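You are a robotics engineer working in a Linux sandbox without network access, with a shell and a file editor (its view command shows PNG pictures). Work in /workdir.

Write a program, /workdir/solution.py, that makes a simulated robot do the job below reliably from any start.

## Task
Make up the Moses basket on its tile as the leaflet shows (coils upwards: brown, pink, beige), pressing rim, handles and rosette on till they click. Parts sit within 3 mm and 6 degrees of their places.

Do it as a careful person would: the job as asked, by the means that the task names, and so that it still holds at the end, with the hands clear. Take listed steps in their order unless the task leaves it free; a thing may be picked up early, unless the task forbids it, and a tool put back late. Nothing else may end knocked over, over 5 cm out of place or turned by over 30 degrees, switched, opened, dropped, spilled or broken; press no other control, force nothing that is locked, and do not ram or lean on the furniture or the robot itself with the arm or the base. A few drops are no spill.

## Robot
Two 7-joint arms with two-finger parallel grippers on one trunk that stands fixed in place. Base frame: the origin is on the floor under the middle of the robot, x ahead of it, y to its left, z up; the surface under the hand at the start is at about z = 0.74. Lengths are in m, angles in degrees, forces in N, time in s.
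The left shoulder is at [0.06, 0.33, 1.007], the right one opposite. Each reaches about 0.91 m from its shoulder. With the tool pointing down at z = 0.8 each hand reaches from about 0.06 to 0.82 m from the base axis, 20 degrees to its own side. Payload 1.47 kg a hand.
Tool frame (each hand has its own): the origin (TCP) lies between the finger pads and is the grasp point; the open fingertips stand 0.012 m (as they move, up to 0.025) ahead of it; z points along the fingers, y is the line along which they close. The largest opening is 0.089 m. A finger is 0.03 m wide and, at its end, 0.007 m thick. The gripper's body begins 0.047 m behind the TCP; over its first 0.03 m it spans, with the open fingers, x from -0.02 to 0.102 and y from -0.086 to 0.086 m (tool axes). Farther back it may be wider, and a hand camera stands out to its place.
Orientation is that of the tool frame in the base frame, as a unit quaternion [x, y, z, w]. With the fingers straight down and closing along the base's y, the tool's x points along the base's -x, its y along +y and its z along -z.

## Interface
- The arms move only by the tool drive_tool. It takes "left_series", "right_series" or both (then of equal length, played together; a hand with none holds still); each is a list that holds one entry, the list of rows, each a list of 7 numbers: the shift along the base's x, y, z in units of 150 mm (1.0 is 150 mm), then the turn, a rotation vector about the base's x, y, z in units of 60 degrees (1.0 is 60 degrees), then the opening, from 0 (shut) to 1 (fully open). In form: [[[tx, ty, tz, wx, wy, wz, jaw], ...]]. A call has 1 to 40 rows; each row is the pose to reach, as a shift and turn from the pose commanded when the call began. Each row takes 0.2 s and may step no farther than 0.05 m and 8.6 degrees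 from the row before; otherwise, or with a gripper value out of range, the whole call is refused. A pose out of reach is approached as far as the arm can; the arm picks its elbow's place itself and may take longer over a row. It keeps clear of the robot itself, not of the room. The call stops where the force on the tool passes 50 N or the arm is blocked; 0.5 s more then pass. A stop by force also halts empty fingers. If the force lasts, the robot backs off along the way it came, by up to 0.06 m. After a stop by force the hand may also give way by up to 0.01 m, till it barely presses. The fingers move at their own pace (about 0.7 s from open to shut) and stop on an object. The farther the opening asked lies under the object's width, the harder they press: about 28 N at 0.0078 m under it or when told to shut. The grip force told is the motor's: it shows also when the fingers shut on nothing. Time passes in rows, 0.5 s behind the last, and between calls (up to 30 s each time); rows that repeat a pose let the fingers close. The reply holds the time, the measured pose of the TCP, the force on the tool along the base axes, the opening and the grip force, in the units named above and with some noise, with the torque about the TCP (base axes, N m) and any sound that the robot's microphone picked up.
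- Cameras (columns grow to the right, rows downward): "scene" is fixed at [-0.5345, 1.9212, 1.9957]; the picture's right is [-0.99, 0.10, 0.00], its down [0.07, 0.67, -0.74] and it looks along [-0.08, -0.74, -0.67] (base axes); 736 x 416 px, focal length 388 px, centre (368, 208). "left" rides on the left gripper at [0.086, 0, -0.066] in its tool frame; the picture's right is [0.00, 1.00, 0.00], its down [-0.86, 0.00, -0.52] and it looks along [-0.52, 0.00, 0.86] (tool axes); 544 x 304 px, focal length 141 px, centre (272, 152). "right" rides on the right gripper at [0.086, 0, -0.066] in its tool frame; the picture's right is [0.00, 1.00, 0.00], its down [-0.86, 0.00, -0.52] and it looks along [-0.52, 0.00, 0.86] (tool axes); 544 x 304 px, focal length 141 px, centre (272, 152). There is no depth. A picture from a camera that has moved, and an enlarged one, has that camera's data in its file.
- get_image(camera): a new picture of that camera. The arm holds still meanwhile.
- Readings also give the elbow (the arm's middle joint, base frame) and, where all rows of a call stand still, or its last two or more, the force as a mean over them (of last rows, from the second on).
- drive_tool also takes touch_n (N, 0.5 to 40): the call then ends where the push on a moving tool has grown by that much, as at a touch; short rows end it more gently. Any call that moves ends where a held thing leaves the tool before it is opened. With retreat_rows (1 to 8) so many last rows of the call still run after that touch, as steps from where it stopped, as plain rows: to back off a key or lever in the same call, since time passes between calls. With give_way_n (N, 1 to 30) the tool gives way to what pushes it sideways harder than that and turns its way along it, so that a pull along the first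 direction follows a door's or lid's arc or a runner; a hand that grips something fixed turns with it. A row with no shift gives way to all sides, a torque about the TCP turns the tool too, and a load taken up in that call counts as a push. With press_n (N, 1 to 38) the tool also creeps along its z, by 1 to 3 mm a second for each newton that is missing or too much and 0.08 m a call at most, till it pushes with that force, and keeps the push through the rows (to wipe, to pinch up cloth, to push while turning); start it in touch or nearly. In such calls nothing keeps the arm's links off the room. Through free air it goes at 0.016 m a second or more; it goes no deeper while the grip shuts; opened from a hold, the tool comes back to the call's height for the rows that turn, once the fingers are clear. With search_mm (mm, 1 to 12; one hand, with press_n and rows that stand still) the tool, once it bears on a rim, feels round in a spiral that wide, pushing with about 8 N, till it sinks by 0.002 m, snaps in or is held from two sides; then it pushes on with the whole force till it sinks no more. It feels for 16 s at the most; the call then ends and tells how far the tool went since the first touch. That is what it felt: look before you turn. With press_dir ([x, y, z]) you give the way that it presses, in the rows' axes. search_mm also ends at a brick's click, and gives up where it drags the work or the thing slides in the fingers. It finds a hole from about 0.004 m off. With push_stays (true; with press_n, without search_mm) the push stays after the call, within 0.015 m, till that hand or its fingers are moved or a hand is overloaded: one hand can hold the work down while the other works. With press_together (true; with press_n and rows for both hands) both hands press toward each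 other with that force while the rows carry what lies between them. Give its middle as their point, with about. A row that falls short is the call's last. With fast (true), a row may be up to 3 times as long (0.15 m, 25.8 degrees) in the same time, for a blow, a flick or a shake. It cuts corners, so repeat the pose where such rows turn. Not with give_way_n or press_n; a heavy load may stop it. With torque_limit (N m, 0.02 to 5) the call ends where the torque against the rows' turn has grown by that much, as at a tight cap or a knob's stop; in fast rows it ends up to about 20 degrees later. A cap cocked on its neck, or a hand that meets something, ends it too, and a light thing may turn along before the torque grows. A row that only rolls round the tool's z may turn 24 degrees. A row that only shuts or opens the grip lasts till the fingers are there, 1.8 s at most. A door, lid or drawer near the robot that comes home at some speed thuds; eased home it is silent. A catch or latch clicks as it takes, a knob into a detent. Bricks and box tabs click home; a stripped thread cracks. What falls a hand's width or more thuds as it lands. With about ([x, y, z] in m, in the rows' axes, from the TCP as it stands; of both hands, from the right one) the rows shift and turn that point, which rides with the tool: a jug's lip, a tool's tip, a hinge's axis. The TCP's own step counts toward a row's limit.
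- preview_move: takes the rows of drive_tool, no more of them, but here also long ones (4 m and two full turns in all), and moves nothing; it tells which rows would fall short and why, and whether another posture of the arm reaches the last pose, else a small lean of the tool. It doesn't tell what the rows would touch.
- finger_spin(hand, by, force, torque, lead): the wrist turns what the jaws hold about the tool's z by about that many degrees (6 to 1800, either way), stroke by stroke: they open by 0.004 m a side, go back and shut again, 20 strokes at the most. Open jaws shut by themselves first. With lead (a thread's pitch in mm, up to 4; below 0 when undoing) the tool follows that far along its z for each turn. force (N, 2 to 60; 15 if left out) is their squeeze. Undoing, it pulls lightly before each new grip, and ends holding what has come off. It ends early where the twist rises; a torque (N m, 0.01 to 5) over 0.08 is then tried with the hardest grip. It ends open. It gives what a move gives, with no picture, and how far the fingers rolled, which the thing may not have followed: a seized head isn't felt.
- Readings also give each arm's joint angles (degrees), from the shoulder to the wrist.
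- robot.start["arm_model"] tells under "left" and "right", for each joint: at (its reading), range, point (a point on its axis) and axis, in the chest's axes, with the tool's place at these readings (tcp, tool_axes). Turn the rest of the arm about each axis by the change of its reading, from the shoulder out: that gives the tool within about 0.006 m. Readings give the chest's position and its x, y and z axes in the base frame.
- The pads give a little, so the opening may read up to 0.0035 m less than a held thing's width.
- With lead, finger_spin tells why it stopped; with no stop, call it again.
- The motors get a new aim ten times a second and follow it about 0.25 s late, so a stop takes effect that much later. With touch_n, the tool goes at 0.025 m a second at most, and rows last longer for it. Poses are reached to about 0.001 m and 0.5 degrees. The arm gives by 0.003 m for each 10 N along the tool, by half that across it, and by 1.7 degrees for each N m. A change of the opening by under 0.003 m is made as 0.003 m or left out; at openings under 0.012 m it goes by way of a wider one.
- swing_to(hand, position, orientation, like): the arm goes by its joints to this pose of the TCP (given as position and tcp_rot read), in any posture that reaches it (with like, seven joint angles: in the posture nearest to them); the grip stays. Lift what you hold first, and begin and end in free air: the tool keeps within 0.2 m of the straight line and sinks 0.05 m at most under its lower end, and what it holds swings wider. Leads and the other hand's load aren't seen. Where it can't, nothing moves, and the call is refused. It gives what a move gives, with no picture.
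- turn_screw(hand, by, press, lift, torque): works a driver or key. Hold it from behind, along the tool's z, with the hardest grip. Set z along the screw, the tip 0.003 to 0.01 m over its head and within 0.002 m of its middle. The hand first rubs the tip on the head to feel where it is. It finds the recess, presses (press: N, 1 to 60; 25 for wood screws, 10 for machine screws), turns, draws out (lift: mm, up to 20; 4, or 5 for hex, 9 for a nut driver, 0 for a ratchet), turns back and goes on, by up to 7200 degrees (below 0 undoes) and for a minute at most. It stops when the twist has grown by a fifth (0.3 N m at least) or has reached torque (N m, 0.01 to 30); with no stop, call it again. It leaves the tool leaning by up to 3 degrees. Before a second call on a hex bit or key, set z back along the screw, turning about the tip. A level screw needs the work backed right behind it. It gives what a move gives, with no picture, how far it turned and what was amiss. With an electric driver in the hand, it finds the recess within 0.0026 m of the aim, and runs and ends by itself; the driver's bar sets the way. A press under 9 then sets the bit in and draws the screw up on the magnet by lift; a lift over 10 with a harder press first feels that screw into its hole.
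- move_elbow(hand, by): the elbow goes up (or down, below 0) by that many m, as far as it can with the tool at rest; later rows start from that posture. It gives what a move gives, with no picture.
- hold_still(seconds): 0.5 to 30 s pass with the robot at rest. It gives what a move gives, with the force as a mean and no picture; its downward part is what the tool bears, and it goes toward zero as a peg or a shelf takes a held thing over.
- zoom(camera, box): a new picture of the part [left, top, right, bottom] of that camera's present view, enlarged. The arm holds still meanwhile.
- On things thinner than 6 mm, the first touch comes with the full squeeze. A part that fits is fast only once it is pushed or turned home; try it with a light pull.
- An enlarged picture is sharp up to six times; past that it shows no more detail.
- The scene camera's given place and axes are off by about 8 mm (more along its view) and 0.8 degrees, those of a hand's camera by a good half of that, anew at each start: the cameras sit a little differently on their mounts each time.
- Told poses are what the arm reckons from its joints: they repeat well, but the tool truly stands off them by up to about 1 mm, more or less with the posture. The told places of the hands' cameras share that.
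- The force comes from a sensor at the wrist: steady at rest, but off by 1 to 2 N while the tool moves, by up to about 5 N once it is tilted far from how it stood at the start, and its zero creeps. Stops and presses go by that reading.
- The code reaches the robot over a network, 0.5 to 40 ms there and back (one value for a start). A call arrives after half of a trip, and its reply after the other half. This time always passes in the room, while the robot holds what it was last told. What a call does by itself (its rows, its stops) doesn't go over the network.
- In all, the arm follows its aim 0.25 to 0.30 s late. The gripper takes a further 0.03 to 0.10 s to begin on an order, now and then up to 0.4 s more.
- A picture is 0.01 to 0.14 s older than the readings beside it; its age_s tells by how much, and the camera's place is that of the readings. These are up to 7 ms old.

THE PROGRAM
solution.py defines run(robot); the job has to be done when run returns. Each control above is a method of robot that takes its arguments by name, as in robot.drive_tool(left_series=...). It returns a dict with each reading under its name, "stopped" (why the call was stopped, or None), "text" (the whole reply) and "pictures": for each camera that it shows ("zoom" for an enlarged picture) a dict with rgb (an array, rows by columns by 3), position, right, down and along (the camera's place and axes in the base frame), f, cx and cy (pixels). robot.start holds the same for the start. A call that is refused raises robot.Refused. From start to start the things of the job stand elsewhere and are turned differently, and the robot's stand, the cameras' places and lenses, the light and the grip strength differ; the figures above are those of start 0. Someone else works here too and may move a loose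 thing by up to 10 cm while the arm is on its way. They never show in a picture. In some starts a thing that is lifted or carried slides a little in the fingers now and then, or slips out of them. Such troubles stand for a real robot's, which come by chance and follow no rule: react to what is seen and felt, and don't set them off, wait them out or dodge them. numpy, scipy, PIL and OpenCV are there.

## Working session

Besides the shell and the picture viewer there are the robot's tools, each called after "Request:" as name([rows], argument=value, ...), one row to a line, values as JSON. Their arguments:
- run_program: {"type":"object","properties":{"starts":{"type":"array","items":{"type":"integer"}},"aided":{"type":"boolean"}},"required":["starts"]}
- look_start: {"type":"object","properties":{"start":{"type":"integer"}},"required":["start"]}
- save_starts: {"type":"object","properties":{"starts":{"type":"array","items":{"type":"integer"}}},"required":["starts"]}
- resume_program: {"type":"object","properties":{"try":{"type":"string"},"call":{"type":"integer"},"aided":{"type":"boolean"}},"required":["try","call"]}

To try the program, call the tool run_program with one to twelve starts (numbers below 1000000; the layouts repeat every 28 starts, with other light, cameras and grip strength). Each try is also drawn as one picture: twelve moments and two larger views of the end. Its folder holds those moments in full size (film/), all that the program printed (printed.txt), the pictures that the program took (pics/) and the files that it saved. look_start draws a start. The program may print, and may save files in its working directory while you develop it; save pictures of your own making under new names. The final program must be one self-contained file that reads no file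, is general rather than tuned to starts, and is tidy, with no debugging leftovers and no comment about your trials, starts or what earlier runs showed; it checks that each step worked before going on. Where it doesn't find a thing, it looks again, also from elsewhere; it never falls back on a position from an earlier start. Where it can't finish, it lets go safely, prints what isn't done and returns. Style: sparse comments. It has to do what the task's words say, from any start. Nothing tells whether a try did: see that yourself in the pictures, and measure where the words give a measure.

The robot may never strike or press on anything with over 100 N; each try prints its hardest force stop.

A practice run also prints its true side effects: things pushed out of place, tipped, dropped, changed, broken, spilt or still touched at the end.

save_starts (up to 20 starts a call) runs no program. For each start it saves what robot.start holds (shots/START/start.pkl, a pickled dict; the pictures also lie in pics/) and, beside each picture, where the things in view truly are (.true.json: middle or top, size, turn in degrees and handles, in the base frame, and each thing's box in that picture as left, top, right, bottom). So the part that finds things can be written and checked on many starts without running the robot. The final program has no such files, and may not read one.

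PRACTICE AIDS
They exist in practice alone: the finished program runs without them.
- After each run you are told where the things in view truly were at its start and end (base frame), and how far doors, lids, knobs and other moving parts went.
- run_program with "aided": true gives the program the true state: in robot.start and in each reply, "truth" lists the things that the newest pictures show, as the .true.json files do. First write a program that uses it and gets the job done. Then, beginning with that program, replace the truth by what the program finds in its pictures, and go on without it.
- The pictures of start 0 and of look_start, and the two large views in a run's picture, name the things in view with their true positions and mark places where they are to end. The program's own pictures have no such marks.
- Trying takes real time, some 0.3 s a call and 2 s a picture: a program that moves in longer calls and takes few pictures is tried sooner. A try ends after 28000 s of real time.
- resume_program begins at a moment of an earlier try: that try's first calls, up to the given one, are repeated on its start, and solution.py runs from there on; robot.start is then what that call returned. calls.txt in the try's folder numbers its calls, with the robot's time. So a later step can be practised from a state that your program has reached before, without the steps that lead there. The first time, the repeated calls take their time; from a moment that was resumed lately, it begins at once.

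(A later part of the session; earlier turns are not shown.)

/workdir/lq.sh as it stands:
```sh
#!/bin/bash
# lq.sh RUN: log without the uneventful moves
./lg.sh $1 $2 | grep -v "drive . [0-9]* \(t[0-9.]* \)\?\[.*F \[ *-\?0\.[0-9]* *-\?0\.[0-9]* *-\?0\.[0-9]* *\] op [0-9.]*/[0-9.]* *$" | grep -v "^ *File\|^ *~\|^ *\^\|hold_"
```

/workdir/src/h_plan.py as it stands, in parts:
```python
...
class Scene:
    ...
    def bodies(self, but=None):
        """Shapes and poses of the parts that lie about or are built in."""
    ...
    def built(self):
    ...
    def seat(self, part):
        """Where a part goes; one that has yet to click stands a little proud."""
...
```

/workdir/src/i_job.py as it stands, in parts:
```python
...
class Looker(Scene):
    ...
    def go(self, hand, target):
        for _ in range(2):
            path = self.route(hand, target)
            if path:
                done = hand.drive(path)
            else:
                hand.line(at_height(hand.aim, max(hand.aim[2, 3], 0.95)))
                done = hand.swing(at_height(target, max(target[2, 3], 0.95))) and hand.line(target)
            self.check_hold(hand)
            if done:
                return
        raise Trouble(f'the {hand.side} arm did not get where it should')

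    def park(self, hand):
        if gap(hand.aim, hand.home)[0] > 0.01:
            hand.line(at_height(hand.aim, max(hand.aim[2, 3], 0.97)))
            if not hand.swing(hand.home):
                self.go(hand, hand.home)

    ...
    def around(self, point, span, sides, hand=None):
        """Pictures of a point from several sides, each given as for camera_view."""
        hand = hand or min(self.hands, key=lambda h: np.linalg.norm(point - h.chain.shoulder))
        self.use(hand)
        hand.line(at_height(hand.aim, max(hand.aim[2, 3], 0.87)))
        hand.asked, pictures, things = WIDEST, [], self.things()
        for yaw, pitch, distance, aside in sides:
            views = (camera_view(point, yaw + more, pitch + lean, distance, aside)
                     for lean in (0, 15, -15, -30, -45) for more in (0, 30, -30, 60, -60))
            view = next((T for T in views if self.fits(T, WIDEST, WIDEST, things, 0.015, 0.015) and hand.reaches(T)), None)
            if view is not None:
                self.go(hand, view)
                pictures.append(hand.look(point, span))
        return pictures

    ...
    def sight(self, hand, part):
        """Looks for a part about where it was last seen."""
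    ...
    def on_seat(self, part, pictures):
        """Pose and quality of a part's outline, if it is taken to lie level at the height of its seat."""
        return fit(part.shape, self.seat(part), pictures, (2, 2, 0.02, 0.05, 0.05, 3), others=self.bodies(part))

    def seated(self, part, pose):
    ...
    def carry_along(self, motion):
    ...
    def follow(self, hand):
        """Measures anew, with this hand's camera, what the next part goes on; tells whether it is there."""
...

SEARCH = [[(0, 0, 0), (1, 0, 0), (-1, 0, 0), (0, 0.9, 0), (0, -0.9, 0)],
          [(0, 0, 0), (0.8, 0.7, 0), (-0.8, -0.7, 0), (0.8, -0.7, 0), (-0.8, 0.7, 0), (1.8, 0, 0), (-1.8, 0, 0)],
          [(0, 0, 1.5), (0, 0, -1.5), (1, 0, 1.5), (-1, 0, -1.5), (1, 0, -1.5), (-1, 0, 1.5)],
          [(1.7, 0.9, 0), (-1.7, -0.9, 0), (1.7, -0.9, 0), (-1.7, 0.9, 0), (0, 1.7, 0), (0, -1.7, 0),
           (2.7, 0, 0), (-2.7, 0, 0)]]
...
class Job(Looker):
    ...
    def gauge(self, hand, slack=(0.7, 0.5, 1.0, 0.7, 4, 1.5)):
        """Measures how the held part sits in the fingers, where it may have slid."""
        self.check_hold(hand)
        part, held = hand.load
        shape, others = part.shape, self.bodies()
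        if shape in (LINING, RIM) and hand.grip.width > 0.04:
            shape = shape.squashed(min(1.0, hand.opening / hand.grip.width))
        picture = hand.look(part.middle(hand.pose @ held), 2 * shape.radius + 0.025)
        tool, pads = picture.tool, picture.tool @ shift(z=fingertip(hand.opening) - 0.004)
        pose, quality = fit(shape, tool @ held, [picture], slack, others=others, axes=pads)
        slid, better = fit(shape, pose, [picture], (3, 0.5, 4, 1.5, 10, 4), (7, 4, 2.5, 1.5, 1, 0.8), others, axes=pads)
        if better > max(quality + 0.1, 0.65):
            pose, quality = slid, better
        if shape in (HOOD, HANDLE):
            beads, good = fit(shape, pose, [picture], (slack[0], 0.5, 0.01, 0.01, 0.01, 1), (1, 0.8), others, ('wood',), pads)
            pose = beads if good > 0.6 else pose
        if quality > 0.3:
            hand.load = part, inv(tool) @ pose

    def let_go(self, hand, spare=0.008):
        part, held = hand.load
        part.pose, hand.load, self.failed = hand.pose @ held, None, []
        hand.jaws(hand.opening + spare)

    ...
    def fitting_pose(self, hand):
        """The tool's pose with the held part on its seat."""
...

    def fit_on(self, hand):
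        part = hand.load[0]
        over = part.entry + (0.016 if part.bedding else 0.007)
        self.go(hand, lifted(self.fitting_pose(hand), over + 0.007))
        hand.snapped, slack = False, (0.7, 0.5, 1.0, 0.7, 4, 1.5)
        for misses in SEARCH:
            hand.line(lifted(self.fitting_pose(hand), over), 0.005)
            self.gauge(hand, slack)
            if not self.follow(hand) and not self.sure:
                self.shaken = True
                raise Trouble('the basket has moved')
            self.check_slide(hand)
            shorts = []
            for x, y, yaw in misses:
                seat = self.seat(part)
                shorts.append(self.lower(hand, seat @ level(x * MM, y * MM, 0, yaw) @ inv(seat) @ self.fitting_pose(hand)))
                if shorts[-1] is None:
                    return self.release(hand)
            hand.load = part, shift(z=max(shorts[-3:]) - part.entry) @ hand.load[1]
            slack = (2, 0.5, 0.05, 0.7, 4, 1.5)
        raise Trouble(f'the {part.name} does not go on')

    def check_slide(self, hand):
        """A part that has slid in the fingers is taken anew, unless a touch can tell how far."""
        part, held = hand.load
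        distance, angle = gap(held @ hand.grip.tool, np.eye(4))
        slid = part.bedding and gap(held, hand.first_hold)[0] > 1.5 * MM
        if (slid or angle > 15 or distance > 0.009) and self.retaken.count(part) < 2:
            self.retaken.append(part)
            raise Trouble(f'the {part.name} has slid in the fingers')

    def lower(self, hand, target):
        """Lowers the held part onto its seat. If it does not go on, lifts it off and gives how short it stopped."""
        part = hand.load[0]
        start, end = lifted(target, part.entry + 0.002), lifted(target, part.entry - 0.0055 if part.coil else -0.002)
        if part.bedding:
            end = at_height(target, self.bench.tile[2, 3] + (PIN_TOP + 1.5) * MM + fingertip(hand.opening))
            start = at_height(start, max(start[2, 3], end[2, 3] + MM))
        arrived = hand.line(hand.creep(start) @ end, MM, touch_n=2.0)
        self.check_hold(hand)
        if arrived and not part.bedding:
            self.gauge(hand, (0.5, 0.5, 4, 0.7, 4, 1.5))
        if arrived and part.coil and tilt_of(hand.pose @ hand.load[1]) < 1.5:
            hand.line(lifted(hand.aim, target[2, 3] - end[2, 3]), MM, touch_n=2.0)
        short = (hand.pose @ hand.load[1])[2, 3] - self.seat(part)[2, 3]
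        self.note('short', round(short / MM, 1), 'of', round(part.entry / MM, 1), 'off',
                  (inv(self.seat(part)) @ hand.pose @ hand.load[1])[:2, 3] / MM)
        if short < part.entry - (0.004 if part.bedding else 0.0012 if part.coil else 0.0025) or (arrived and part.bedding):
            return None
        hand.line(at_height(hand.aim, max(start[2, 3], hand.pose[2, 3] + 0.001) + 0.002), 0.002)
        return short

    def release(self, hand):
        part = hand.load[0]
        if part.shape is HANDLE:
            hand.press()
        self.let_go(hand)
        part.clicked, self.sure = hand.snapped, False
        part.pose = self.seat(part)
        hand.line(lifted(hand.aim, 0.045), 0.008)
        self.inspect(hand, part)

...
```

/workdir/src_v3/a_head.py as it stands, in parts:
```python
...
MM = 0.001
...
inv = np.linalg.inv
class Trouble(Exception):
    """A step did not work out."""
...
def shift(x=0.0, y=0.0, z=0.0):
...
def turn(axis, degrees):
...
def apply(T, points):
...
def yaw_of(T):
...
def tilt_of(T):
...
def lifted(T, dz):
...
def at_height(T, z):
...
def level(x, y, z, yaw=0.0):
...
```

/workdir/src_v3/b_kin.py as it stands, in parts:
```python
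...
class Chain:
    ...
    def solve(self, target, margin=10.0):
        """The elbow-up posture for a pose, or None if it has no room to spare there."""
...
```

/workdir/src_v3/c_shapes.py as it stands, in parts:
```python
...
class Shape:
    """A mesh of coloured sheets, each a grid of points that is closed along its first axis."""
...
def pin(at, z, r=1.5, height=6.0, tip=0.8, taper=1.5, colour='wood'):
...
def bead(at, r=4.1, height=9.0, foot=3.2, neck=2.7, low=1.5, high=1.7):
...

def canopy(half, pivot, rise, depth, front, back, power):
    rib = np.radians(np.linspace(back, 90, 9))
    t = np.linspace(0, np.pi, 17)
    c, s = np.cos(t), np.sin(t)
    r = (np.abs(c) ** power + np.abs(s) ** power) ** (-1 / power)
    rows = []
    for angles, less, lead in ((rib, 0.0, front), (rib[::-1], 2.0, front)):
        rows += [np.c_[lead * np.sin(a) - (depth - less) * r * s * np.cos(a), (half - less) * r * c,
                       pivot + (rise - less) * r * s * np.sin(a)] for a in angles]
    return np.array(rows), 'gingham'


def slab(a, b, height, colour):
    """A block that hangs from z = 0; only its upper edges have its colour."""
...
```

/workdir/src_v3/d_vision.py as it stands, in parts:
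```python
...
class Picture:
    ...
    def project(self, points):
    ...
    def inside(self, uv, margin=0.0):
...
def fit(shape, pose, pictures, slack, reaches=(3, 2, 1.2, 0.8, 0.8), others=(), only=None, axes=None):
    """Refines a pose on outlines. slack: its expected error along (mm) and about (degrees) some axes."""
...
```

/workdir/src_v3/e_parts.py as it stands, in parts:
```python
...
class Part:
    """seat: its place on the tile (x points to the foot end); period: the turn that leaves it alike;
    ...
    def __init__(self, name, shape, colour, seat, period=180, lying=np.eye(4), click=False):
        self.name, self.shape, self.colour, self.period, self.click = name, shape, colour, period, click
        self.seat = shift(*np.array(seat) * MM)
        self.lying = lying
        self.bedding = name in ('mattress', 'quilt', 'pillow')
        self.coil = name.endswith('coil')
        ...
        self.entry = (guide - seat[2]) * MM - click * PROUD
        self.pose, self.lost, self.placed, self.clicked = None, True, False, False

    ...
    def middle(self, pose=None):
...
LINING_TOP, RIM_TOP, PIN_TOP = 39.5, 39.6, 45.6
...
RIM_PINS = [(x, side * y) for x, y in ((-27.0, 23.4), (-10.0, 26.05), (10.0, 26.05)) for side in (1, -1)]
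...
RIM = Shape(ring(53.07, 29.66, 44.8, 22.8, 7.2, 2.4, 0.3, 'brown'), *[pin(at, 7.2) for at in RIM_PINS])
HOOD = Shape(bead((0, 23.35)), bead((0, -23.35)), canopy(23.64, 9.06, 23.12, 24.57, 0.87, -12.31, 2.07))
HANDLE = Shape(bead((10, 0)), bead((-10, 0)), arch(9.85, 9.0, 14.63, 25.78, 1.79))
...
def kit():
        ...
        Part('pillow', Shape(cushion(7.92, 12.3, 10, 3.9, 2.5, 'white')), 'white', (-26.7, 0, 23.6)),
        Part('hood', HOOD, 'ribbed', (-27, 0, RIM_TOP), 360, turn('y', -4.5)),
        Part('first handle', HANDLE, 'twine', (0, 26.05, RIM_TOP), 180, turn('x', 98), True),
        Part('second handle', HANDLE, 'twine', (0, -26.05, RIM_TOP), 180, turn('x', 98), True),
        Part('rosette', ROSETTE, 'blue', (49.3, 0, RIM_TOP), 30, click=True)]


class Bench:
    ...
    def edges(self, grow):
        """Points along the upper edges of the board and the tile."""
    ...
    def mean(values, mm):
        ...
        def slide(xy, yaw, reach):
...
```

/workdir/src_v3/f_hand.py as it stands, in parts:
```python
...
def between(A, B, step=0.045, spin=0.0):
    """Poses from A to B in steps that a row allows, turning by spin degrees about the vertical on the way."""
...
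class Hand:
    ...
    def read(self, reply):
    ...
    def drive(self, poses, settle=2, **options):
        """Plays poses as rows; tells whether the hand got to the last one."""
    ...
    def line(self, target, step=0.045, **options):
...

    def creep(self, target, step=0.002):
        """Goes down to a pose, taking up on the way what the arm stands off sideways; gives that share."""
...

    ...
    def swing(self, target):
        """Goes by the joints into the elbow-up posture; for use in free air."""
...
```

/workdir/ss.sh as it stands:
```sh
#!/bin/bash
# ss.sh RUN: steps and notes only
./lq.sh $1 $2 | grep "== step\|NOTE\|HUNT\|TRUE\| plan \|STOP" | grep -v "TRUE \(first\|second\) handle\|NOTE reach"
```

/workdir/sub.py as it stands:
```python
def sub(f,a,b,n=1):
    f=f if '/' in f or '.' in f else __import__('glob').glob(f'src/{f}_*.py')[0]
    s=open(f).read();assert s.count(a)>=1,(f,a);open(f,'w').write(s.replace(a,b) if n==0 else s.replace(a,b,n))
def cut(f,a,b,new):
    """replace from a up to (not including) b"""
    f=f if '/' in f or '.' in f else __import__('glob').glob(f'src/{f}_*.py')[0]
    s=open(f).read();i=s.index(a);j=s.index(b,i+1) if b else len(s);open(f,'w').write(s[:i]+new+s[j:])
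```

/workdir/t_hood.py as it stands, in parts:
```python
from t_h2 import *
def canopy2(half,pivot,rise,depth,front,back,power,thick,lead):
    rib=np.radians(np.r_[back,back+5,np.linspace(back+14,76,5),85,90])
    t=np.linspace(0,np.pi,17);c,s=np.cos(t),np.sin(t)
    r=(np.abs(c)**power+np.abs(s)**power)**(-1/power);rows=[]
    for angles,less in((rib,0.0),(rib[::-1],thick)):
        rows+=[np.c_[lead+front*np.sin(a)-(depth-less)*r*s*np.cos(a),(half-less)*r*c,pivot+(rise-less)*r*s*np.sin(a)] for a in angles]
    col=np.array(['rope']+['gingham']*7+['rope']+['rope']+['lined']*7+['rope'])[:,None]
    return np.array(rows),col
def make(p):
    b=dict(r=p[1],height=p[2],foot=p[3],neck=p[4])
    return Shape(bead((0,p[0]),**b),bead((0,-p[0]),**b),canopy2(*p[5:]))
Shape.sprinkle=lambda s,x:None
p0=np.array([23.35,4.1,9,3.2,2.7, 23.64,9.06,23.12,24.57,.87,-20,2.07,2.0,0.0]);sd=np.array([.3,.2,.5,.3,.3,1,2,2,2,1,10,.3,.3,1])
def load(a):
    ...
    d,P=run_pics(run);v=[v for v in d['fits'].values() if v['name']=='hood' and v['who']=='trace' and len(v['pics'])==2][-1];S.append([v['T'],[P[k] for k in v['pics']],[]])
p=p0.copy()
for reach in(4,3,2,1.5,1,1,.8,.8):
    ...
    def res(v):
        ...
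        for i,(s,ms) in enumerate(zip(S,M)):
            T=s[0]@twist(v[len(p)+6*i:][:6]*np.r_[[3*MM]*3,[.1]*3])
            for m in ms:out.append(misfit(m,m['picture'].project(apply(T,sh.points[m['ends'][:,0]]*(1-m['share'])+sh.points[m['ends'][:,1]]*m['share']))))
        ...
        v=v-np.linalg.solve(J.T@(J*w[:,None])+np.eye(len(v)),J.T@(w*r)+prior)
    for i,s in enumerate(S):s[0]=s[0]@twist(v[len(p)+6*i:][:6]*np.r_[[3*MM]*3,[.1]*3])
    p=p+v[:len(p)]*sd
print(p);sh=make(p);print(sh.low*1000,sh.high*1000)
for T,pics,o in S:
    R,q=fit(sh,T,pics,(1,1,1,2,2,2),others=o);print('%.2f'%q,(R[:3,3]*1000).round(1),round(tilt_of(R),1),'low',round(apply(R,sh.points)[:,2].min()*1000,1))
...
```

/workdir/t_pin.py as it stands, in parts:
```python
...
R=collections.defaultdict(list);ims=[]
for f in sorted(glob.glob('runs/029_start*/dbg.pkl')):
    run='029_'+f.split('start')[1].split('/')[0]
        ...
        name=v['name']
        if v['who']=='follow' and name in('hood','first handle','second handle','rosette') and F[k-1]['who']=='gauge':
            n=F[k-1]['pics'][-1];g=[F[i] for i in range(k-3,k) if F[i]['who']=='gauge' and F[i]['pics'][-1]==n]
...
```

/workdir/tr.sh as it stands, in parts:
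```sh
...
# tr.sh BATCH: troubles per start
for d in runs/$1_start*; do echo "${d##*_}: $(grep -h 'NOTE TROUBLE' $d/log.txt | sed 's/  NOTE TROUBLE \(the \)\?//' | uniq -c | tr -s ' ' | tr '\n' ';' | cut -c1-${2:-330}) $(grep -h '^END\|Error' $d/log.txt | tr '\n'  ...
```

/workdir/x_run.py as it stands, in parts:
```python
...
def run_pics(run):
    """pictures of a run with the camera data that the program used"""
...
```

View /workdir/pics/t.png

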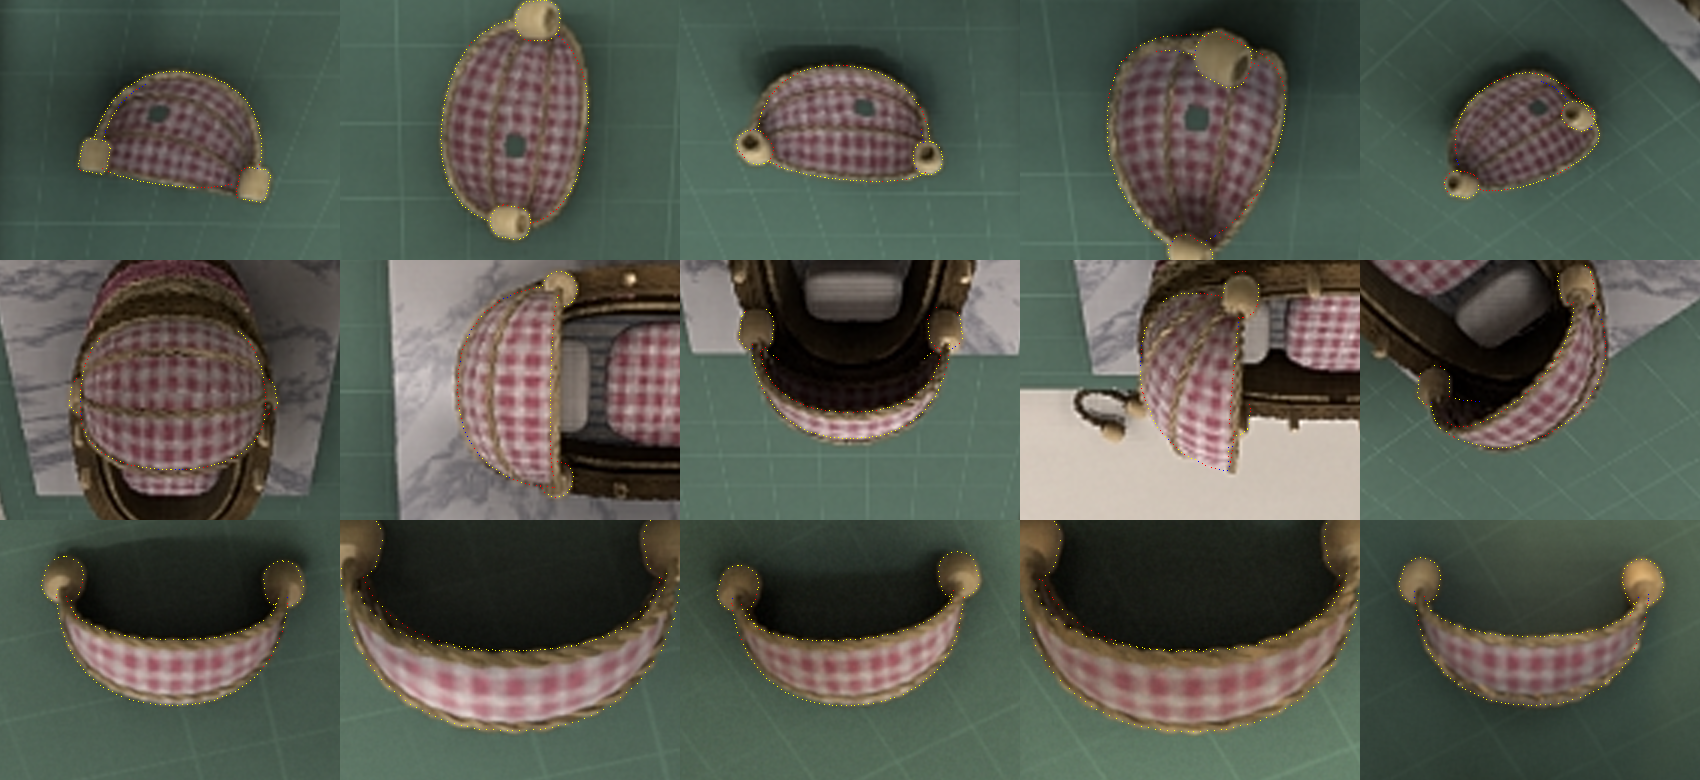

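```bash
cd /workdir && python - <<'E'
s=open('t_hood.py').read()
s=s.replace("def canopy2(half,pivot,rise,depth,front,back,power,thick,lead):","def canopy2(half,pivot,rise,depth,front,back,power,thick,lead,more,pow2,half2):")
s=s.replace("""    r=(np.abs(c)**power+np.abs(s)**power)**(-1/power);rows=[]
    for angles,less in((rib,0.0),(rib[::-1],thick)):
        rows+=[np.c_[lead+front*np.sin(a)-(depth-less)*r*s*np.cos(a),(half-less)*r*c,pivot+(rise-less)*r*s*np.sin(a)] for a in angles]
""","""    rows=[]
    for angles,less in((rib,0.0),(rib[::-1],thick)):
      for a in angles:
        u=(np.pi/2-a)/(np.pi/2-rib[0]);n=power+pow2*u;r=(np.abs(c)**n+np.abs(s)**n)**(-1/n);m=more*4*u*(1-u)
        rows+=[np.c_[lead+front*np.sin(a)-(depth+m-less)*r*s*np.cos(a),(half+half2*u-less)*r*c,pivot+(rise+m-less)*r*s*np.sin(a)]]
""")
s=s.replace("2.07,2.0,0.0]);sd=np.array([.3,.2,.5,.3,.3,1,2,2,2,1,10,.3,.3,1])","2.07,2.0,0.0,0,0,0]);sd=np.array([.3,.2,.5,.3,.3,1,2,2,2,1,10,.3,.3,1,1,.3,1])")
s=s.replace("p=p0.copy()","""for i,s in enumerate(S):
    T=s[0];yaw=yaw_of(T@turn('y',126 if i<3 else 4)) if abs(tilt_of(T@turn('y',126 if i<3 else 4)))<20 else None
    N=level(0,0,0,yaw)@turn('y',-126 if i<3 else -4);N[:3,3]=T[:3,3];s[0]=N
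p=p0.copy()""")
s=s.replace("np.r_[[3*MM]*3,[.1]*3]","np.r_[[3*MM]*3,.02,.002,.03]")
open('t_hood.py','w').write(s)
E
python t_hood.py
```

```text
029_0:3 0.5793478260869566 126.45202215632312
029_0:4 0.5523917995444191 125.22585864476973
029_0:7 0.547945205479452 125.51478634931806
029_9:0 0.5399753997539976 6.9650327126864635
[ 23.41   4.08   9.25   3.33   2.83  23.97   7.78  24.82  24.48   1.03 -17.71   2.16   1.74  -0.08   0.11   0.31   0.43]
[-24.62 -27.48   0.  ] [ 4.08 27.48 32.6 ]
0.72 [ 659.1 -108.6  778.1] 126.2 low 749.1
0.75 [ 660.2 -109.5  778.4] 125.6 low 749.5
0.74 [ 660.1 -109.6  778.5] 125.6 low 749.6
0.46 [ 551.5 -104.1  799.2] 5.5 low 797.2
0.88 [ 741.7 -376.7  749.3] 3.5 low 748.1
0.90 [ 670.9 -338.   750.1] 3.6 low 748.8
0.90 [ 685.9 -292.8  749.6] 4.3 low 748.1
0.91 [ 625.4 -365.4  749. ] 4.8 low 747.3
```

```bash
cd /workdir && python - <<'E'
from sub import *
cut('c',"def canopy(","def slab(",'''def canopy(half, pivot, rise, depth, front, back):
    """Cloth on ribs that fan out from upright to below level, with a rope along both edges."""
    ribs = np.radians(np.r_[back, back + 5, np.linspace(back + 14, 76, 5), 85, 90])
    t = np.linspace(0, np.pi, 17)
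    c, s = np.cos(t), np.sin(t)
    rows = []
    for a, less in [(a, 0.0) for a in ribs] + [(a, 1.8) for a in ribs[::-1]]:
        power = 2.42 - 0.165 * a
        r = (np.abs(c) ** power + np.abs(s) ** power) ** (-1 / power)
        rows.append(np.c_[front * np.sin(a) - (depth - less) * r * s * np.cos(a), (half - less) * r * c,
                          pivot + (rise - less) * r * s * np.sin(a)])
    return np.array(rows), np.array([['rope', *[cloth] * 7, 'rope'] for cloth in ('gingham', 'dim')]).reshape(-1, 1)


''')
sub('e',"canopy(23.64, 9.06, 23.12, 24.57, 0.87, -12.31, 2.07)","canopy(24.1, 7.8, 24.8, 24.5, 0.95, -17.7)")
sub('e',"bead((0, 23.35)), bead((0, -23.35))","bead((0, 23.4)), bead((0, -23.4))")
E
grep -n "def cut" -A8 sub.py; sed -n '/^def canopy/,/^def slab/p' src/c_shapes.py | tail -5
cat > t_seat.py <<'E'
from t_h2 import *
import collections
K={p.name:p for p in kit()};R=collections.defaultdict(list)
for f in sorted(glob.glob('runs/029_start*/dbg.pkl')):
    run='029_'+f.split('start')[1].split('/')[0];d,P=run_pics(run);F=d['fits'];seen=set()
    for k,v in F.items():
        if v['who']!='on_seat' or tuple(v['pics']) in seen or v['name'] not in list(K)[7:]:continue
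        seen.add(tuple(v['pics']));pics=[P[n] for n in v['pics']]
        if len(seen)>9:break
        rim=[F[i]['T'] for i in range(1,k) if F[i]['who']=='follow'][-1];base=rim@inv(K['rim'].seat);tr=d['pics'][v['pics'][-1]]['truth'] or []
        for name in('hood','first handle','second handle'):
            part=K[name];seat=base@part.seat@(turn('y',-4.5) if name=='hood' else np.eye(4))
            if not all(p.inside(p.project(apply(seat,part.shape.points))).mean()>.7 for p in pics):continue
            there=any(t['name']==N[name] and np.linalg.norm(t['centre']-part.middle(seat))<.004 for t in tr)
            others=[(K[q].shape,base@K[q].seat) for q in list(K)[:list(K).index(name)]]
            out=[]
            for only in(None,('wood',)):
                T,q=fit(part.shape,seat,pics,(2,2,.02,.05,.05,3),others=others,only=only);out+=[q,(inv(seat)@T)[0,3]*1000]
            R[name.split()[-1],there,min(len(pics),3)].append(out)
for k in sorted(R):
    a=np.array(R[k]);print(k,len(a),'all %.2f %.2f %.2f'%(a[:,0].min(),np.median(a[:,0]),a[:,0].max()),'x %.1f'%np.median(a[:,1]),'| wood %.2f %.2f %.2f'%(a[:,2].min(),np.median(a[:,2]),a[:,2].max()),'x %.1f'%np.median(a[:,3]))
E
python t_seat.py
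```

```text
4:def cut(f,a,b,new):
5-    """replace from a up to (not including) b"""
6-    f=f if '/' in f or '.' in f else __import__('glob').glob(f'src/{f}_*.py')[0]
7-    s=open(f).read();i=s.index(a);j=s.index(b,i+1) if b else len(s);open(f,'w').write(s[:i]+new+s[j:])
                          pivot + (rise - less) * r * s * np.sin(a)])
    return np.array(rows), np.array([['rope', *[cloth] * 7, 'rope'] for cloth in ('gingham', 'dim')]).reshape(-1, 1)


def slab(a, b, height, colour):Traceback (most recent call last):
  File "/workdir/t_seat.py", line 10, in <module>
    rim=[F[i]['T'] for i in range(1,k) if F[i]['who']=='follow'][-1];base=rim@inv(K['rim'].seat);tr=d['pics'][v['pics'][-1]]['truth'] or []
                                          ~^^^
KeyError: 10
```

```bash
cd /workdir && sed -i "s/for i in range(1,k) if F\[i\]/for i in F if i<k and F[i]/" t_seat.py && python t_seat.py
```

```text
('handle', False, 1) 15 all 0.14 0.19 0.43 x -0.5 | wood 0.21 0.32 0.47 x -0.9
('handle', False, 2) 10 all 0.22 0.26 0.30 x 0.2 | wood 0.28 0.33 0.38 x -0.2
('handle', False, 3) 33 all 0.13 0.18 0.22 x 0.1 | wood 0.16 0.23 0.34 x 0.1
('handle', True, 1) 22 all 0.70 0.83 0.98 x -0.5 | wood 0.56 0.96 1.00 x -0.5
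('handle', True, 3) 13 all 0.36 0.74 0.89 x -0.4 | wood 0.32 0.75 0.92 x -0.5
('hood', False, 2) 12 all 0.19 0.28 0.33 x -0.0 | wood 0.24 0.29 0.36 x 0.7
('hood', False, 3) 4 all 0.09 0.10 0.12 x -1.0 | wood 0.16 0.22 0.23 x 0.0
('hood', True, 1) 26 all 0.71 0.83 0.91 x -0.6 | wood 0.72 0.96 0.98 x -0.6
('hood', True, 3) 15 all 0.47 0.53 0.67 x -0.2 | wood 0.58 0.72 0.90 x -0.2
```

```bash
cd /workdir && python - <<'E'
from sub import *
sub('e',"""        self.seat = shift(*np.array(seat) * MM)
""","""        self.seat = shift(*np.array(seat) * MM) @ (lying if shape is HOOD else np.eye(4))
""")
sub('e',"Part('hood', HOOD, 'ribbed', (-27, 0, RIM_TOP), 360, turn('y', -4.5))","Part('hood', HOOD, 'ribbed', (-27.4, 0, RIM_TOP), 360, turn('y', -4.3))")
sub('e',"(49.3, 0, RIM_TOP), 30","(48.7, 0, RIM_TOP), 30")
sub('e',"""        self.pose, self.lost,""","""        pins = [at for at in RIM_PINS if np.hypot(*(np.subtract(at, seat[:2]) * (1, shape is not HOOD))) < 11]
        self.pins = Shape(*[pin(at, 7.2) for at in pins]) if seat[2] == RIM_TOP else None
        self.pose, self.lost,""")
sub('i',"""        return fit(part.shape, self.seat(part), pictures, (2, 2, 0.02, 0.05, 0.05, 3), others=self.bodies(part))
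""","""        return fit(part.shape, self.seat(part), pictures, (2, 2, 0.02, 0.05, 0.05, 3), others=self.bodies(part),
                   only=('wood',) if part.shape is HOOD else None)
""")
cut('i',"SEARCH = [[","COAXING","""SEARCH = [(0, 0, 0)] + sorted(itertools.product((0, -0.7, 0.7, -1.4, 1.4), (0, 0.7, -0.7), (0, 1.5, -1.5)),
                              key=lambda offset: np.linalg.norm(np.divide(offset, (0.7, 0.5, 1.0))))[:21]
""")
cut('i',"    def fit_on(self, hand):","    def check_slide","""    def fit_on(self, hand):
        \"\"\"Lowers the held part by sight. Where it meets a pin's tip, that tells its height and it tries close by.\"\"\"
        part = hand.load[0]
        over = part.entry + (0.016 if part.bedding else 0.007)
        self.go(hand, lifted(self.fitting_pose(hand), over + 0.007))
        hand.snapped, stops, slack = False, [], (0.7, 0.5, 1.0, 0.7, 4, 1.5)
        for x, y, yaw in SEARCH:
            hand.line(lifted(self.fitting_pose(hand), over), 0.005)
            picture = self.gauge(hand, slack)
            if not self.follow(hand) and not self.sure:
                self.shaken = True
                raise Trouble('the basket has moved')
            self.sight_pins(hand, picture)
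            self.check_slide(hand)
            seat = self.seat(part)
            if self.lower(hand, seat @ level(x * MM, y * MM, 0, yaw) @ inv(seat) @ self.fitting_pose(hand)):
                return self.release(hand)
            stops.append(hand.pose[2, 3])
            error = (at_height(hand.pose, max(stops[-3:])) @ hand.load[1] - seat)[2, 3] - part.entry
            if error > -0.5 * MM or len(stops) > 2:
                hand.load, slack = (part, shift(z=error) @ hand.load[1]), (2, 0.5, 0.05, 0.7, 4, 1.5)
            hand.line(lifted(hand.aim, 0.005), 0.002, settle=0)
        raise Trouble(f'the {part.name} does not go on')

    def sight_pins(self, hand, picture):
        \"\"\"Measures the rim's pins that the held part goes on.\"\"\"
        (part, held), rim = hand.load, self.parts[4]
        if part.pins:
            others = [body for body in self.built() if body[0] is not RIM] + [(part.shape, picture.tool @ held)]
            seen, quality = fit(part.pins, rim.pose, [picture], (1.5, 1.5, 0.01, 0.01, 0.01, 1), (2, 1.2, 0.8, 0.8), others)
            if quality > 0.7:
                self.carry_along(seen @ inv(rim.pose))

""")
sub('i','''"""Lowers the held part onto its seat. If it does not go on, lifts it off and gives how short it stopped."""''','''"""Lowers the held part till it touches; tells whether it has gone on. A coil that tips is left to slide."""''')
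cut('i',"        if short < part.entry - (0.004","    def release","""        return short < part.entry - (0.004 if part.bedding else 0.0012 if part.coil else 0.0025) or arrived and part.bedding

""")
cut('i',"        slid, better = fit(shape, pose, [picture], (3, 0.5, 4, 1.5","    def let_go","""        wider = 3, 0.5, 4 * min(slack[2], 1), 1.5, 10, 4
        slid, better = fit(shape, pose, [picture], wider, (7, 4, 2.5, 1.5, 1, 0.8), others, axes=pads)
        if better > max(quality + 0.08, 0.65):
            pose, quality = slid, better
        if shape in (HOOD, HANDLE):
            sideways = 2, 0.5, 0.01, 0.01, 0.01, 3 if shape is HOOD else 1
            beads, good = fit(shape, pose, [picture], sideways, (2, 1.2, 0.8), others, ('wood',), pads)
            pose = beads if good > 0.6 else pose
        if quality > 0.3:
            hand.load = part, inv(tool) @ pose
        return picture

""")
E
./ss.sh 029_2 190 | awk '/== step quilt/{f=1} f' | head -24
```

```text
== step quilt #251
 plan quilt (737.1 -116.6 748.9 y101.0 t0.0) ('right', 'pitch', 0.0, 'width 32.8', True)
 TRUE gingham quilt [669. -62. 753. 104. 0.]
 NOTE TROUBLE the quilt has moved
== step quilt #256
 NOTE TROUBLE the right arm did not get where it should
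== step quilt #259
 NOTE TROUBLE the right arm did not get where it should
== step quilt #262
 NOTE TROUBLE the right arm did not get where it should
== step quilt #265
 NOTE TROUBLE the right arm did not get where it should
== step quilt #268
 NOTE TROUBLE the right arm did not get where it should
== step quilt #271
 NOTE TROUBLE the right arm did not get where it should
== step quilt #274
 NOTE TROUBLE the right arm did not get where it should
== step quilt #277
 NOTE TROUBLE the right arm did not get where it should
== step quilt #280
 NOTE TROUBLE the right arm did not get where it should
== step quilt #283
 NOTE TROUBLE the right arm did not get where it should
```

```bash
cd /workdir && awk '/== step quilt #251/{f=1} f' runs/029_start2/log.txt | grep -v "fit[0-9]" | head -24 | cut -c1-330; cat src/b_kin.py
```

```text
== step quilt #251
  take quilt #251
   plan quilt (737.1 -116.6 748.9 y101.0 t0.0) ('right', 'pitch', 0.0, 'width 32.8', True)
     #252 428.1s drive r 21  [ 736.9 -116.9  836.4] F [-0.2  0.2  0. ] op 88.9/0.1  
   TRUE gingham quilt [669. -62. 753. 104.   0.]
     #254 429.9s drive r 4  [ 736.6 -116.7  794.1] F [ 0.2 -0.1 -0.3] op 44.4/0.1  
     #256 431.2s drive r 3  [ 736.4 -116.9  835.9] F [-0.2  0.5 -0.4] op 44.4/0.1  
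  NOTE TROUBLE the quilt has moved
== step quilt #256
  hunt quilt [ 737.32 -116.65  753.29] #256
     #257 432.3s drive r 3  [ 736.9 -116.3  870.3] F [-0.5 -0.3 -0.2] op 44.4/0.0  
   NO ROUTE (737.1 -116.6 870.0 y101.0 t180.0) (726.0 -97.1 866.0 y120.0 t168.0)
     #258 436.7s drive r 4  [ 734.9 -117.3  909.5] F [ 0.3  0.1 -0.4] op 88.9/0.1  ['right hand out of reach, approached as far as the arm can: row 2 (row 2: the arm is stretched; short by 0.041 m and 0.0 degrees)']
   NO ROUTE (734.9 -117.3 909.5 y101.1 t179.7) (726.0 -97.1 866.0 y120.0 t168.0)
     #259 439.8s drive r 3  [ 732.6 -117.8  919.6] F [-0.1  0.   0. ] op 88.9/0.1  ['right hand out of reach, approached as far as the arm can: row 1 (row 1: the arm is stretched; short by 0.031 m and 0.0 degrees)']
  NOTE TROUBLE the right arm did not get where it should
== step quilt #259
  hunt quilt [ 737.32 -116.65  753.29] #259
     #260 440.9s drive r 3  [ 732.4 -117.8  919.4] F [0.3 0.  0. ] op 88.9/0.0  
   NO ROUTE (732.6 -117.8 919.6 y101.1 t179.7) (726.0 -97.1 866.0 y120.0 t168.0)
     #261 443.5s drive r 3  [ 730.  -118.7  928.2] F [-0.2  0.  -0.7] op 88.9/0.1  ['right hand out of reach, approached as far as the arm can: row 1 (row 1: the arm is stretched; short by 0.021 m and 0.0 degrees)']
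   NO ROUTE (730.0 -118.7 928.2 y101.1 t179.7) (726.0 -97.1 866.0 y120.0 t168.0)
     #262 446.3s drive r 3  [ 728.8 -118.2  933.7] F [ 0.1  0.3 -0.5] op 88.9/0.1  ['right hand out of reach, approached as far as the arm can: row 1 (row 1: the arm is stretched; short by 0.017 m and 0.0 degrees)']
  NOTE TROUBLE the right arm did not get where it should
# ---------------------------------------------------------------- kinematics

class Chain:
    """An arm's joints, to tell beforehand which poses it reaches and in which posture."""

    def __init__(self, model, chest):
        self.at = np.radians(model['at'])
        self.low, self.high = np.radians(model['range']).T
        self.points = np.array(model['point']) + chest
        self.axes = np.array(model['axis'])
        self.axes /= np.linalg.norm(self.axes, axis=1)[:, None]
        self.cross = [np.cross(np.eye(3), a) for a in self.axes]
        self.tool = shift(*(np.array(model['tcp']) + chest))
        self.tool[:3, :3] = Rotation.from_matrix(np.array(model['tool_axes']).T).as_matrix()
        self.shoulder = self.points[0]
        self.sense = np.sign(self.axes[0, 2])
        self.roll_sense = np.sign(self.axes[6] @ self.tool[:3, 2])

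    def forward(self, q):
        T = np.eye(4)
        points, axes = np.empty((7, 3)), np.empty((7, 3))
        for i, d in enumerate(q - self.at):
            points[i] = T[:3, :3] @ self.points[i] + T[:3, 3]
            axes[i] = T[:3, :3] @ self.axes[i]
            K, step = self.cross[i], np.eye(4)
            step[:3, :3] += np.sin(d) * K + (1 - np.cos(d)) * K @ K
            step[:3, 3] = self.points[i] - step[:3, :3] @ self.points[i]
            T = T @ step
        return T @ self.tool, points, axes

    def solve(self, target, margin=10.0):
        """The elbow-up posture for a pose, or None if it has no room to spare there."""
        out = target[:3, 3] - 0.25 * target[:3, 2] - self.shoulder
        if np.linalg.norm(out) > 0.76:
            return None
        q = np.radians([0.0, 10.0, 0.0, 100.0, 0.0, 70.0, 0.0])
        q[0] = self.sense * np.arctan2(out[1], out[0])
        rest = inv(self.forward(q)[0]) @ target
        q[6] = self.roll_sense * np.arctan2(rest[1, 0] - rest[0, 1], rest[0, 0] + rest[1, 1])
        free = [0, 1, 3, 4, 5, 6]
        for _ in range(40):
            T, points, axes = self.forward(q)
            error = np.r_[target[:3, 3] - T[:3, 3], 0.3 * rotvec(target @ inv(T))]
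            if np.linalg.norm(error) < 0.5 * MM:
                break
            J = np.vstack([np.cross(axes, T[:3, 3] - points).T, 0.3 * axes.T])[:, free]
            step = np.linalg.solve(J.T @ J + 1e-4 * np.eye(6), J.T @ error)
            q[free] += step * min(1.0, 0.4 / np.abs(step).max())
        else:
            return None
        q = (q + np.pi) % (2 * np.pi) - np.pi
        room = np.degrees(np.minimum(q - self.low, self.high - q)).min()
        if room < margin or np.linalg.norm(points[4] - self.shoulder) > self.stretch:
            return None
        return q

    @property
    def stretch(self):
        upper, fore = self.points[3] - self.points[0], self.points[4] - self.points[3]
        return np.linalg.norm(upper) + np.linalg.norm(fore) - 0.008
```

```bash
cd /workdir && python - <<'E'
from sub import *
sub('f',"""    def creep(self""",'''    def raised(self, pose, height):
        """A pose lifted to some height at least, and drawn in as far as the arm needs."""
        pose = at_height(pose, max(pose[2, 3], height))
        inwards = (self.chain.shoulder - pose[:3, 3]) * (1, 1, 0)
        poses = (shift(*share * inwards) @ pose for share in np.arange(0, 0.3, 0.02))
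        return next((T for T in poses if self.chain.solve(T, margin=4.0) is not None), pose)

    def rise(self, height):
        clear = self.raised(self.aim, min(height, self.aim[2, 3] + 0.04))
        self.drive(between(self.aim, clear) + between(clear, self.raised(clear, height)))

    def creep(self''')
sub('i',"""                hand.line(at_height(hand.aim, max(hand.aim[2, 3], 0.95)))
                done = hand.swing(at_height(target, max(target[2, 3], 0.95))) and hand.line(target)
""","""                hand.rise(0.95)
                done = hand.swing(hand.raised(target, 0.95)) and hand.line(target)
""")
sub('i',"""            hand.line(at_height(hand.aim, max(hand.aim[2, 3], 0.97)))
            if not""","""            hand.rise(0.97)
            if not""")
sub('i',"""            hand.line(at_height(hand.aim, max(hand.aim[2, 3], 0.97)))
            hand.asked""","""            hand.rise(0.97)
            hand.asked""")
sub('i',"hand.line(at_height(hand.aim, max(hand.aim[2, 3], 0.87)))","hand.rise(0.87)")
E
./ss.sh 029_12 170 | awk '/== step rosette/{f=1} f' | grep -v "short" | head -24; grep -c "push rosette" runs/029_start12/log.txt; awk '/push rosette/{f++} f==1' runs/029_start12/log.txt | head -8 | cut -c1-200; cat t_push.py | head -30
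```

```text
== step rosette #1059
 plan rosette (704.9 328.1 749.1 y0.0 t0.0) ('left', 'pitch', 0.0, 'width 12.0', True)
 TRUE ribbon rosette [612. -42. 765. 76. 89.]
 NOTE seated rosette [-0.46 0.56 -0. ] [ 0. -0. 0.2] 0.35 0.3972602739726027 | true [ 14.1 9.8 -39.3] y-17 t90
 NOTE TROUBLE the rosette is not on its seat
== step rosette #1129
 HUNT rosette (612.8 -40.9 760.4 y-72.4 t27.0) [611.87 -43.37 765.57] true [612. -42. 765. 75. 90.]
 plan rosette (612.8 -40.9 760.4 y-72.4 t27.0) ('right', 'pitch', -12, 'width 12.0', False)
 plan rosette (612.3 -42.1 759.1 y-84.6 t0.0) ('right', 'pitch', -12, 'width 12.0', False)
 TRUE ribbon rosette [612. -33. 765. 130. 86.]
 NOTE TROUBLE the fingers did not shut on the rosette
== step rosette #1202
 plan rosette (612.0 -42.4 759.1 y-85.4 t0.0) ('right', 'pitch', -12, 'width 12.0', False)
 NOTE TROUBLE the rosette is not where it was
== step rosette #1205
 HUNT rosette (610.5 -29.7 762.0 y-114.2 t49.2) [611.99 -33.77 765.76] true [612. -33. 765. 130. 86.]
 plan rosette (610.5 -29.7 762.0 y-114.2 t49.2) ('right', 'pitch', -12, 'width 12.0', False)
 plan rosette (609.8 -29.6 762.1 y-108.2 t50.7) None
 NOTE TROUBLE the rosette lay where it could not be gripped
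== step rosette #1229
 HUNT rosette (609.4 -29.6 767.1 y-178.8 t120.4) [612. -33.84 764.15] true [612. -33. 765. 130. 86.]
 plan rosette (609.4 -29.6 767.1 y-178.8 t120.4) None
 NOTE TROUBLE the rosette lay where it could not be gripped
== step rosette #1250
10
  push rosette #1229
  NOTE TROUBLE the rosette lay where it could not be gripped
== step rosette #1229
  hunt rosette [611.84 -33.59 765.78] #1229
     #1230 2177.5s drive r 3  [617.1 -49.3 879.7] F [-0.7  2.1 -0.8] op 88.8/0.1  ['stops so far: 1']
     #1231 2183.6s drive r 27  [611.8 -10.8 878. ] F [-0.8  2.  -1.1] op 88.8/0.1  ['stops so far: 1']
     #1233 2188.2s drive r 19  [561.8 -33.4 899.2] F [-0.7  2.3 -0.2] op 88.8/0.0  ['stops so far: 1']
     #1235 2192.7s drive r 19  [611.9 -56.4 878.6] F [-0.3  1.8  0.2] op 88.8/0.0  ['stops so far: 1']
from t_plan import *
for s in map(int,sys.argv[1:]):
    sc=scene(s)
    for p in sc.parts:
        if p.pose is not None:
            for k in range(3):
                if sc.plan(p) is not None:break
                w=sc.plan_push(p);print(s,p.name,(p.middle()*1000).round(),'yaw %.0f'%yaw_of(p.pose),'push',w and (w[0].side,(w[2][:2,3]*1000).round()),flush=True)
                if not w:break
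                p.pose=sc.bench.rest(p,p.middle(w[2]@p.pose)[:2],yaw_of(p.pose@inv(p.lying)))
        p.pose=sc.seat(p);p.placed=True
```

```bash
cd /workdir && for s in 0 1 2 3 4 6 8 9 10 12 13 25; do echo -n "$s: carries $(grep -c 'NOTE reach' runs/029_start$s/log.txt) | "; grep "TROUBLE" runs/029_start$s/log.txt | sed 's/.*TROUBLE the //' | uniq -c | sed 's/^ *//' | tr '\n' ';' | cut -c1-420; echo; done; for b in 025 026 027; do grep -h "slipped out" runs/${b}_start*/log.txt | sed 's/.*TROUBLE the //'; done | sort | uniq -c
```

```text
0: carries 16 | 1 lining has moved;2 brown coil slipped out;2 hood does not go on;2 hood slipped out;9 hood was not found;

1: carries 17 | 
2: carries 6 | 1 quilt has moved;13 right arm did not get where it should;

3: carries 15 | 
4: carries 9 | 5 pink coil is not on its seat;1 basket has moved;1 pink coil is not where it was;1 pink coil is not on its seat;1 basket has moved;1 pink coil is not where it was;1 pink coil is not on its seat;1 basket has moved;1 pink coil is not where it was;1 pink coil is not on its seat;

6: carries 17 | 1 rosette is not on its seat;

8: carries 18 | 1 lining has moved;

9: carries 10 | 1 hood is not on its seat;13 hood was not found;

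10: carries 17 | 1 rim is stuck;1 quilt slipped out;1 first handle is not on its seat;1 first handle lay where it could not be gripped;

12: carries 21 | 1 beige coil slipped out;1 quilt slipped out;1 first handle is not on its seat;1 first handle lay where it could not be gripped;2 second handle lay where it could not be gripped;1 fingers did not shut on the second handle;1 rosette is not on its seat;1 fingers did not shut on the rosette;1 rosette is not where it was;6 rosette lay where it could not be gripped;1 rosette is not where it was;4 rosette lay where it coul

13: carries 17 | 1 beige coil has moved;

25: carries 19 | 1 first handle is not on its seat;2 second handle lay where it could not be gripped;1 second handle slipped out;

      1   NOTE LOST the beige coil slipped out
      1   NOTE LOST the brown coil slipped out
      3   NOTE LOST the first handle slipped out
      3   NOTE LOST the lining slipped out
      1   NOTE LOST the pink coil slipped out
      1   NOTE LOST the rim slipped out
      1 brown coil slipped out
      4 first handle slipped out
      4 lining slipped out
      1 mattress slipped out
      1 pink coil slipped out
      1 rim slipped out
      4 second handle slipped out
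```

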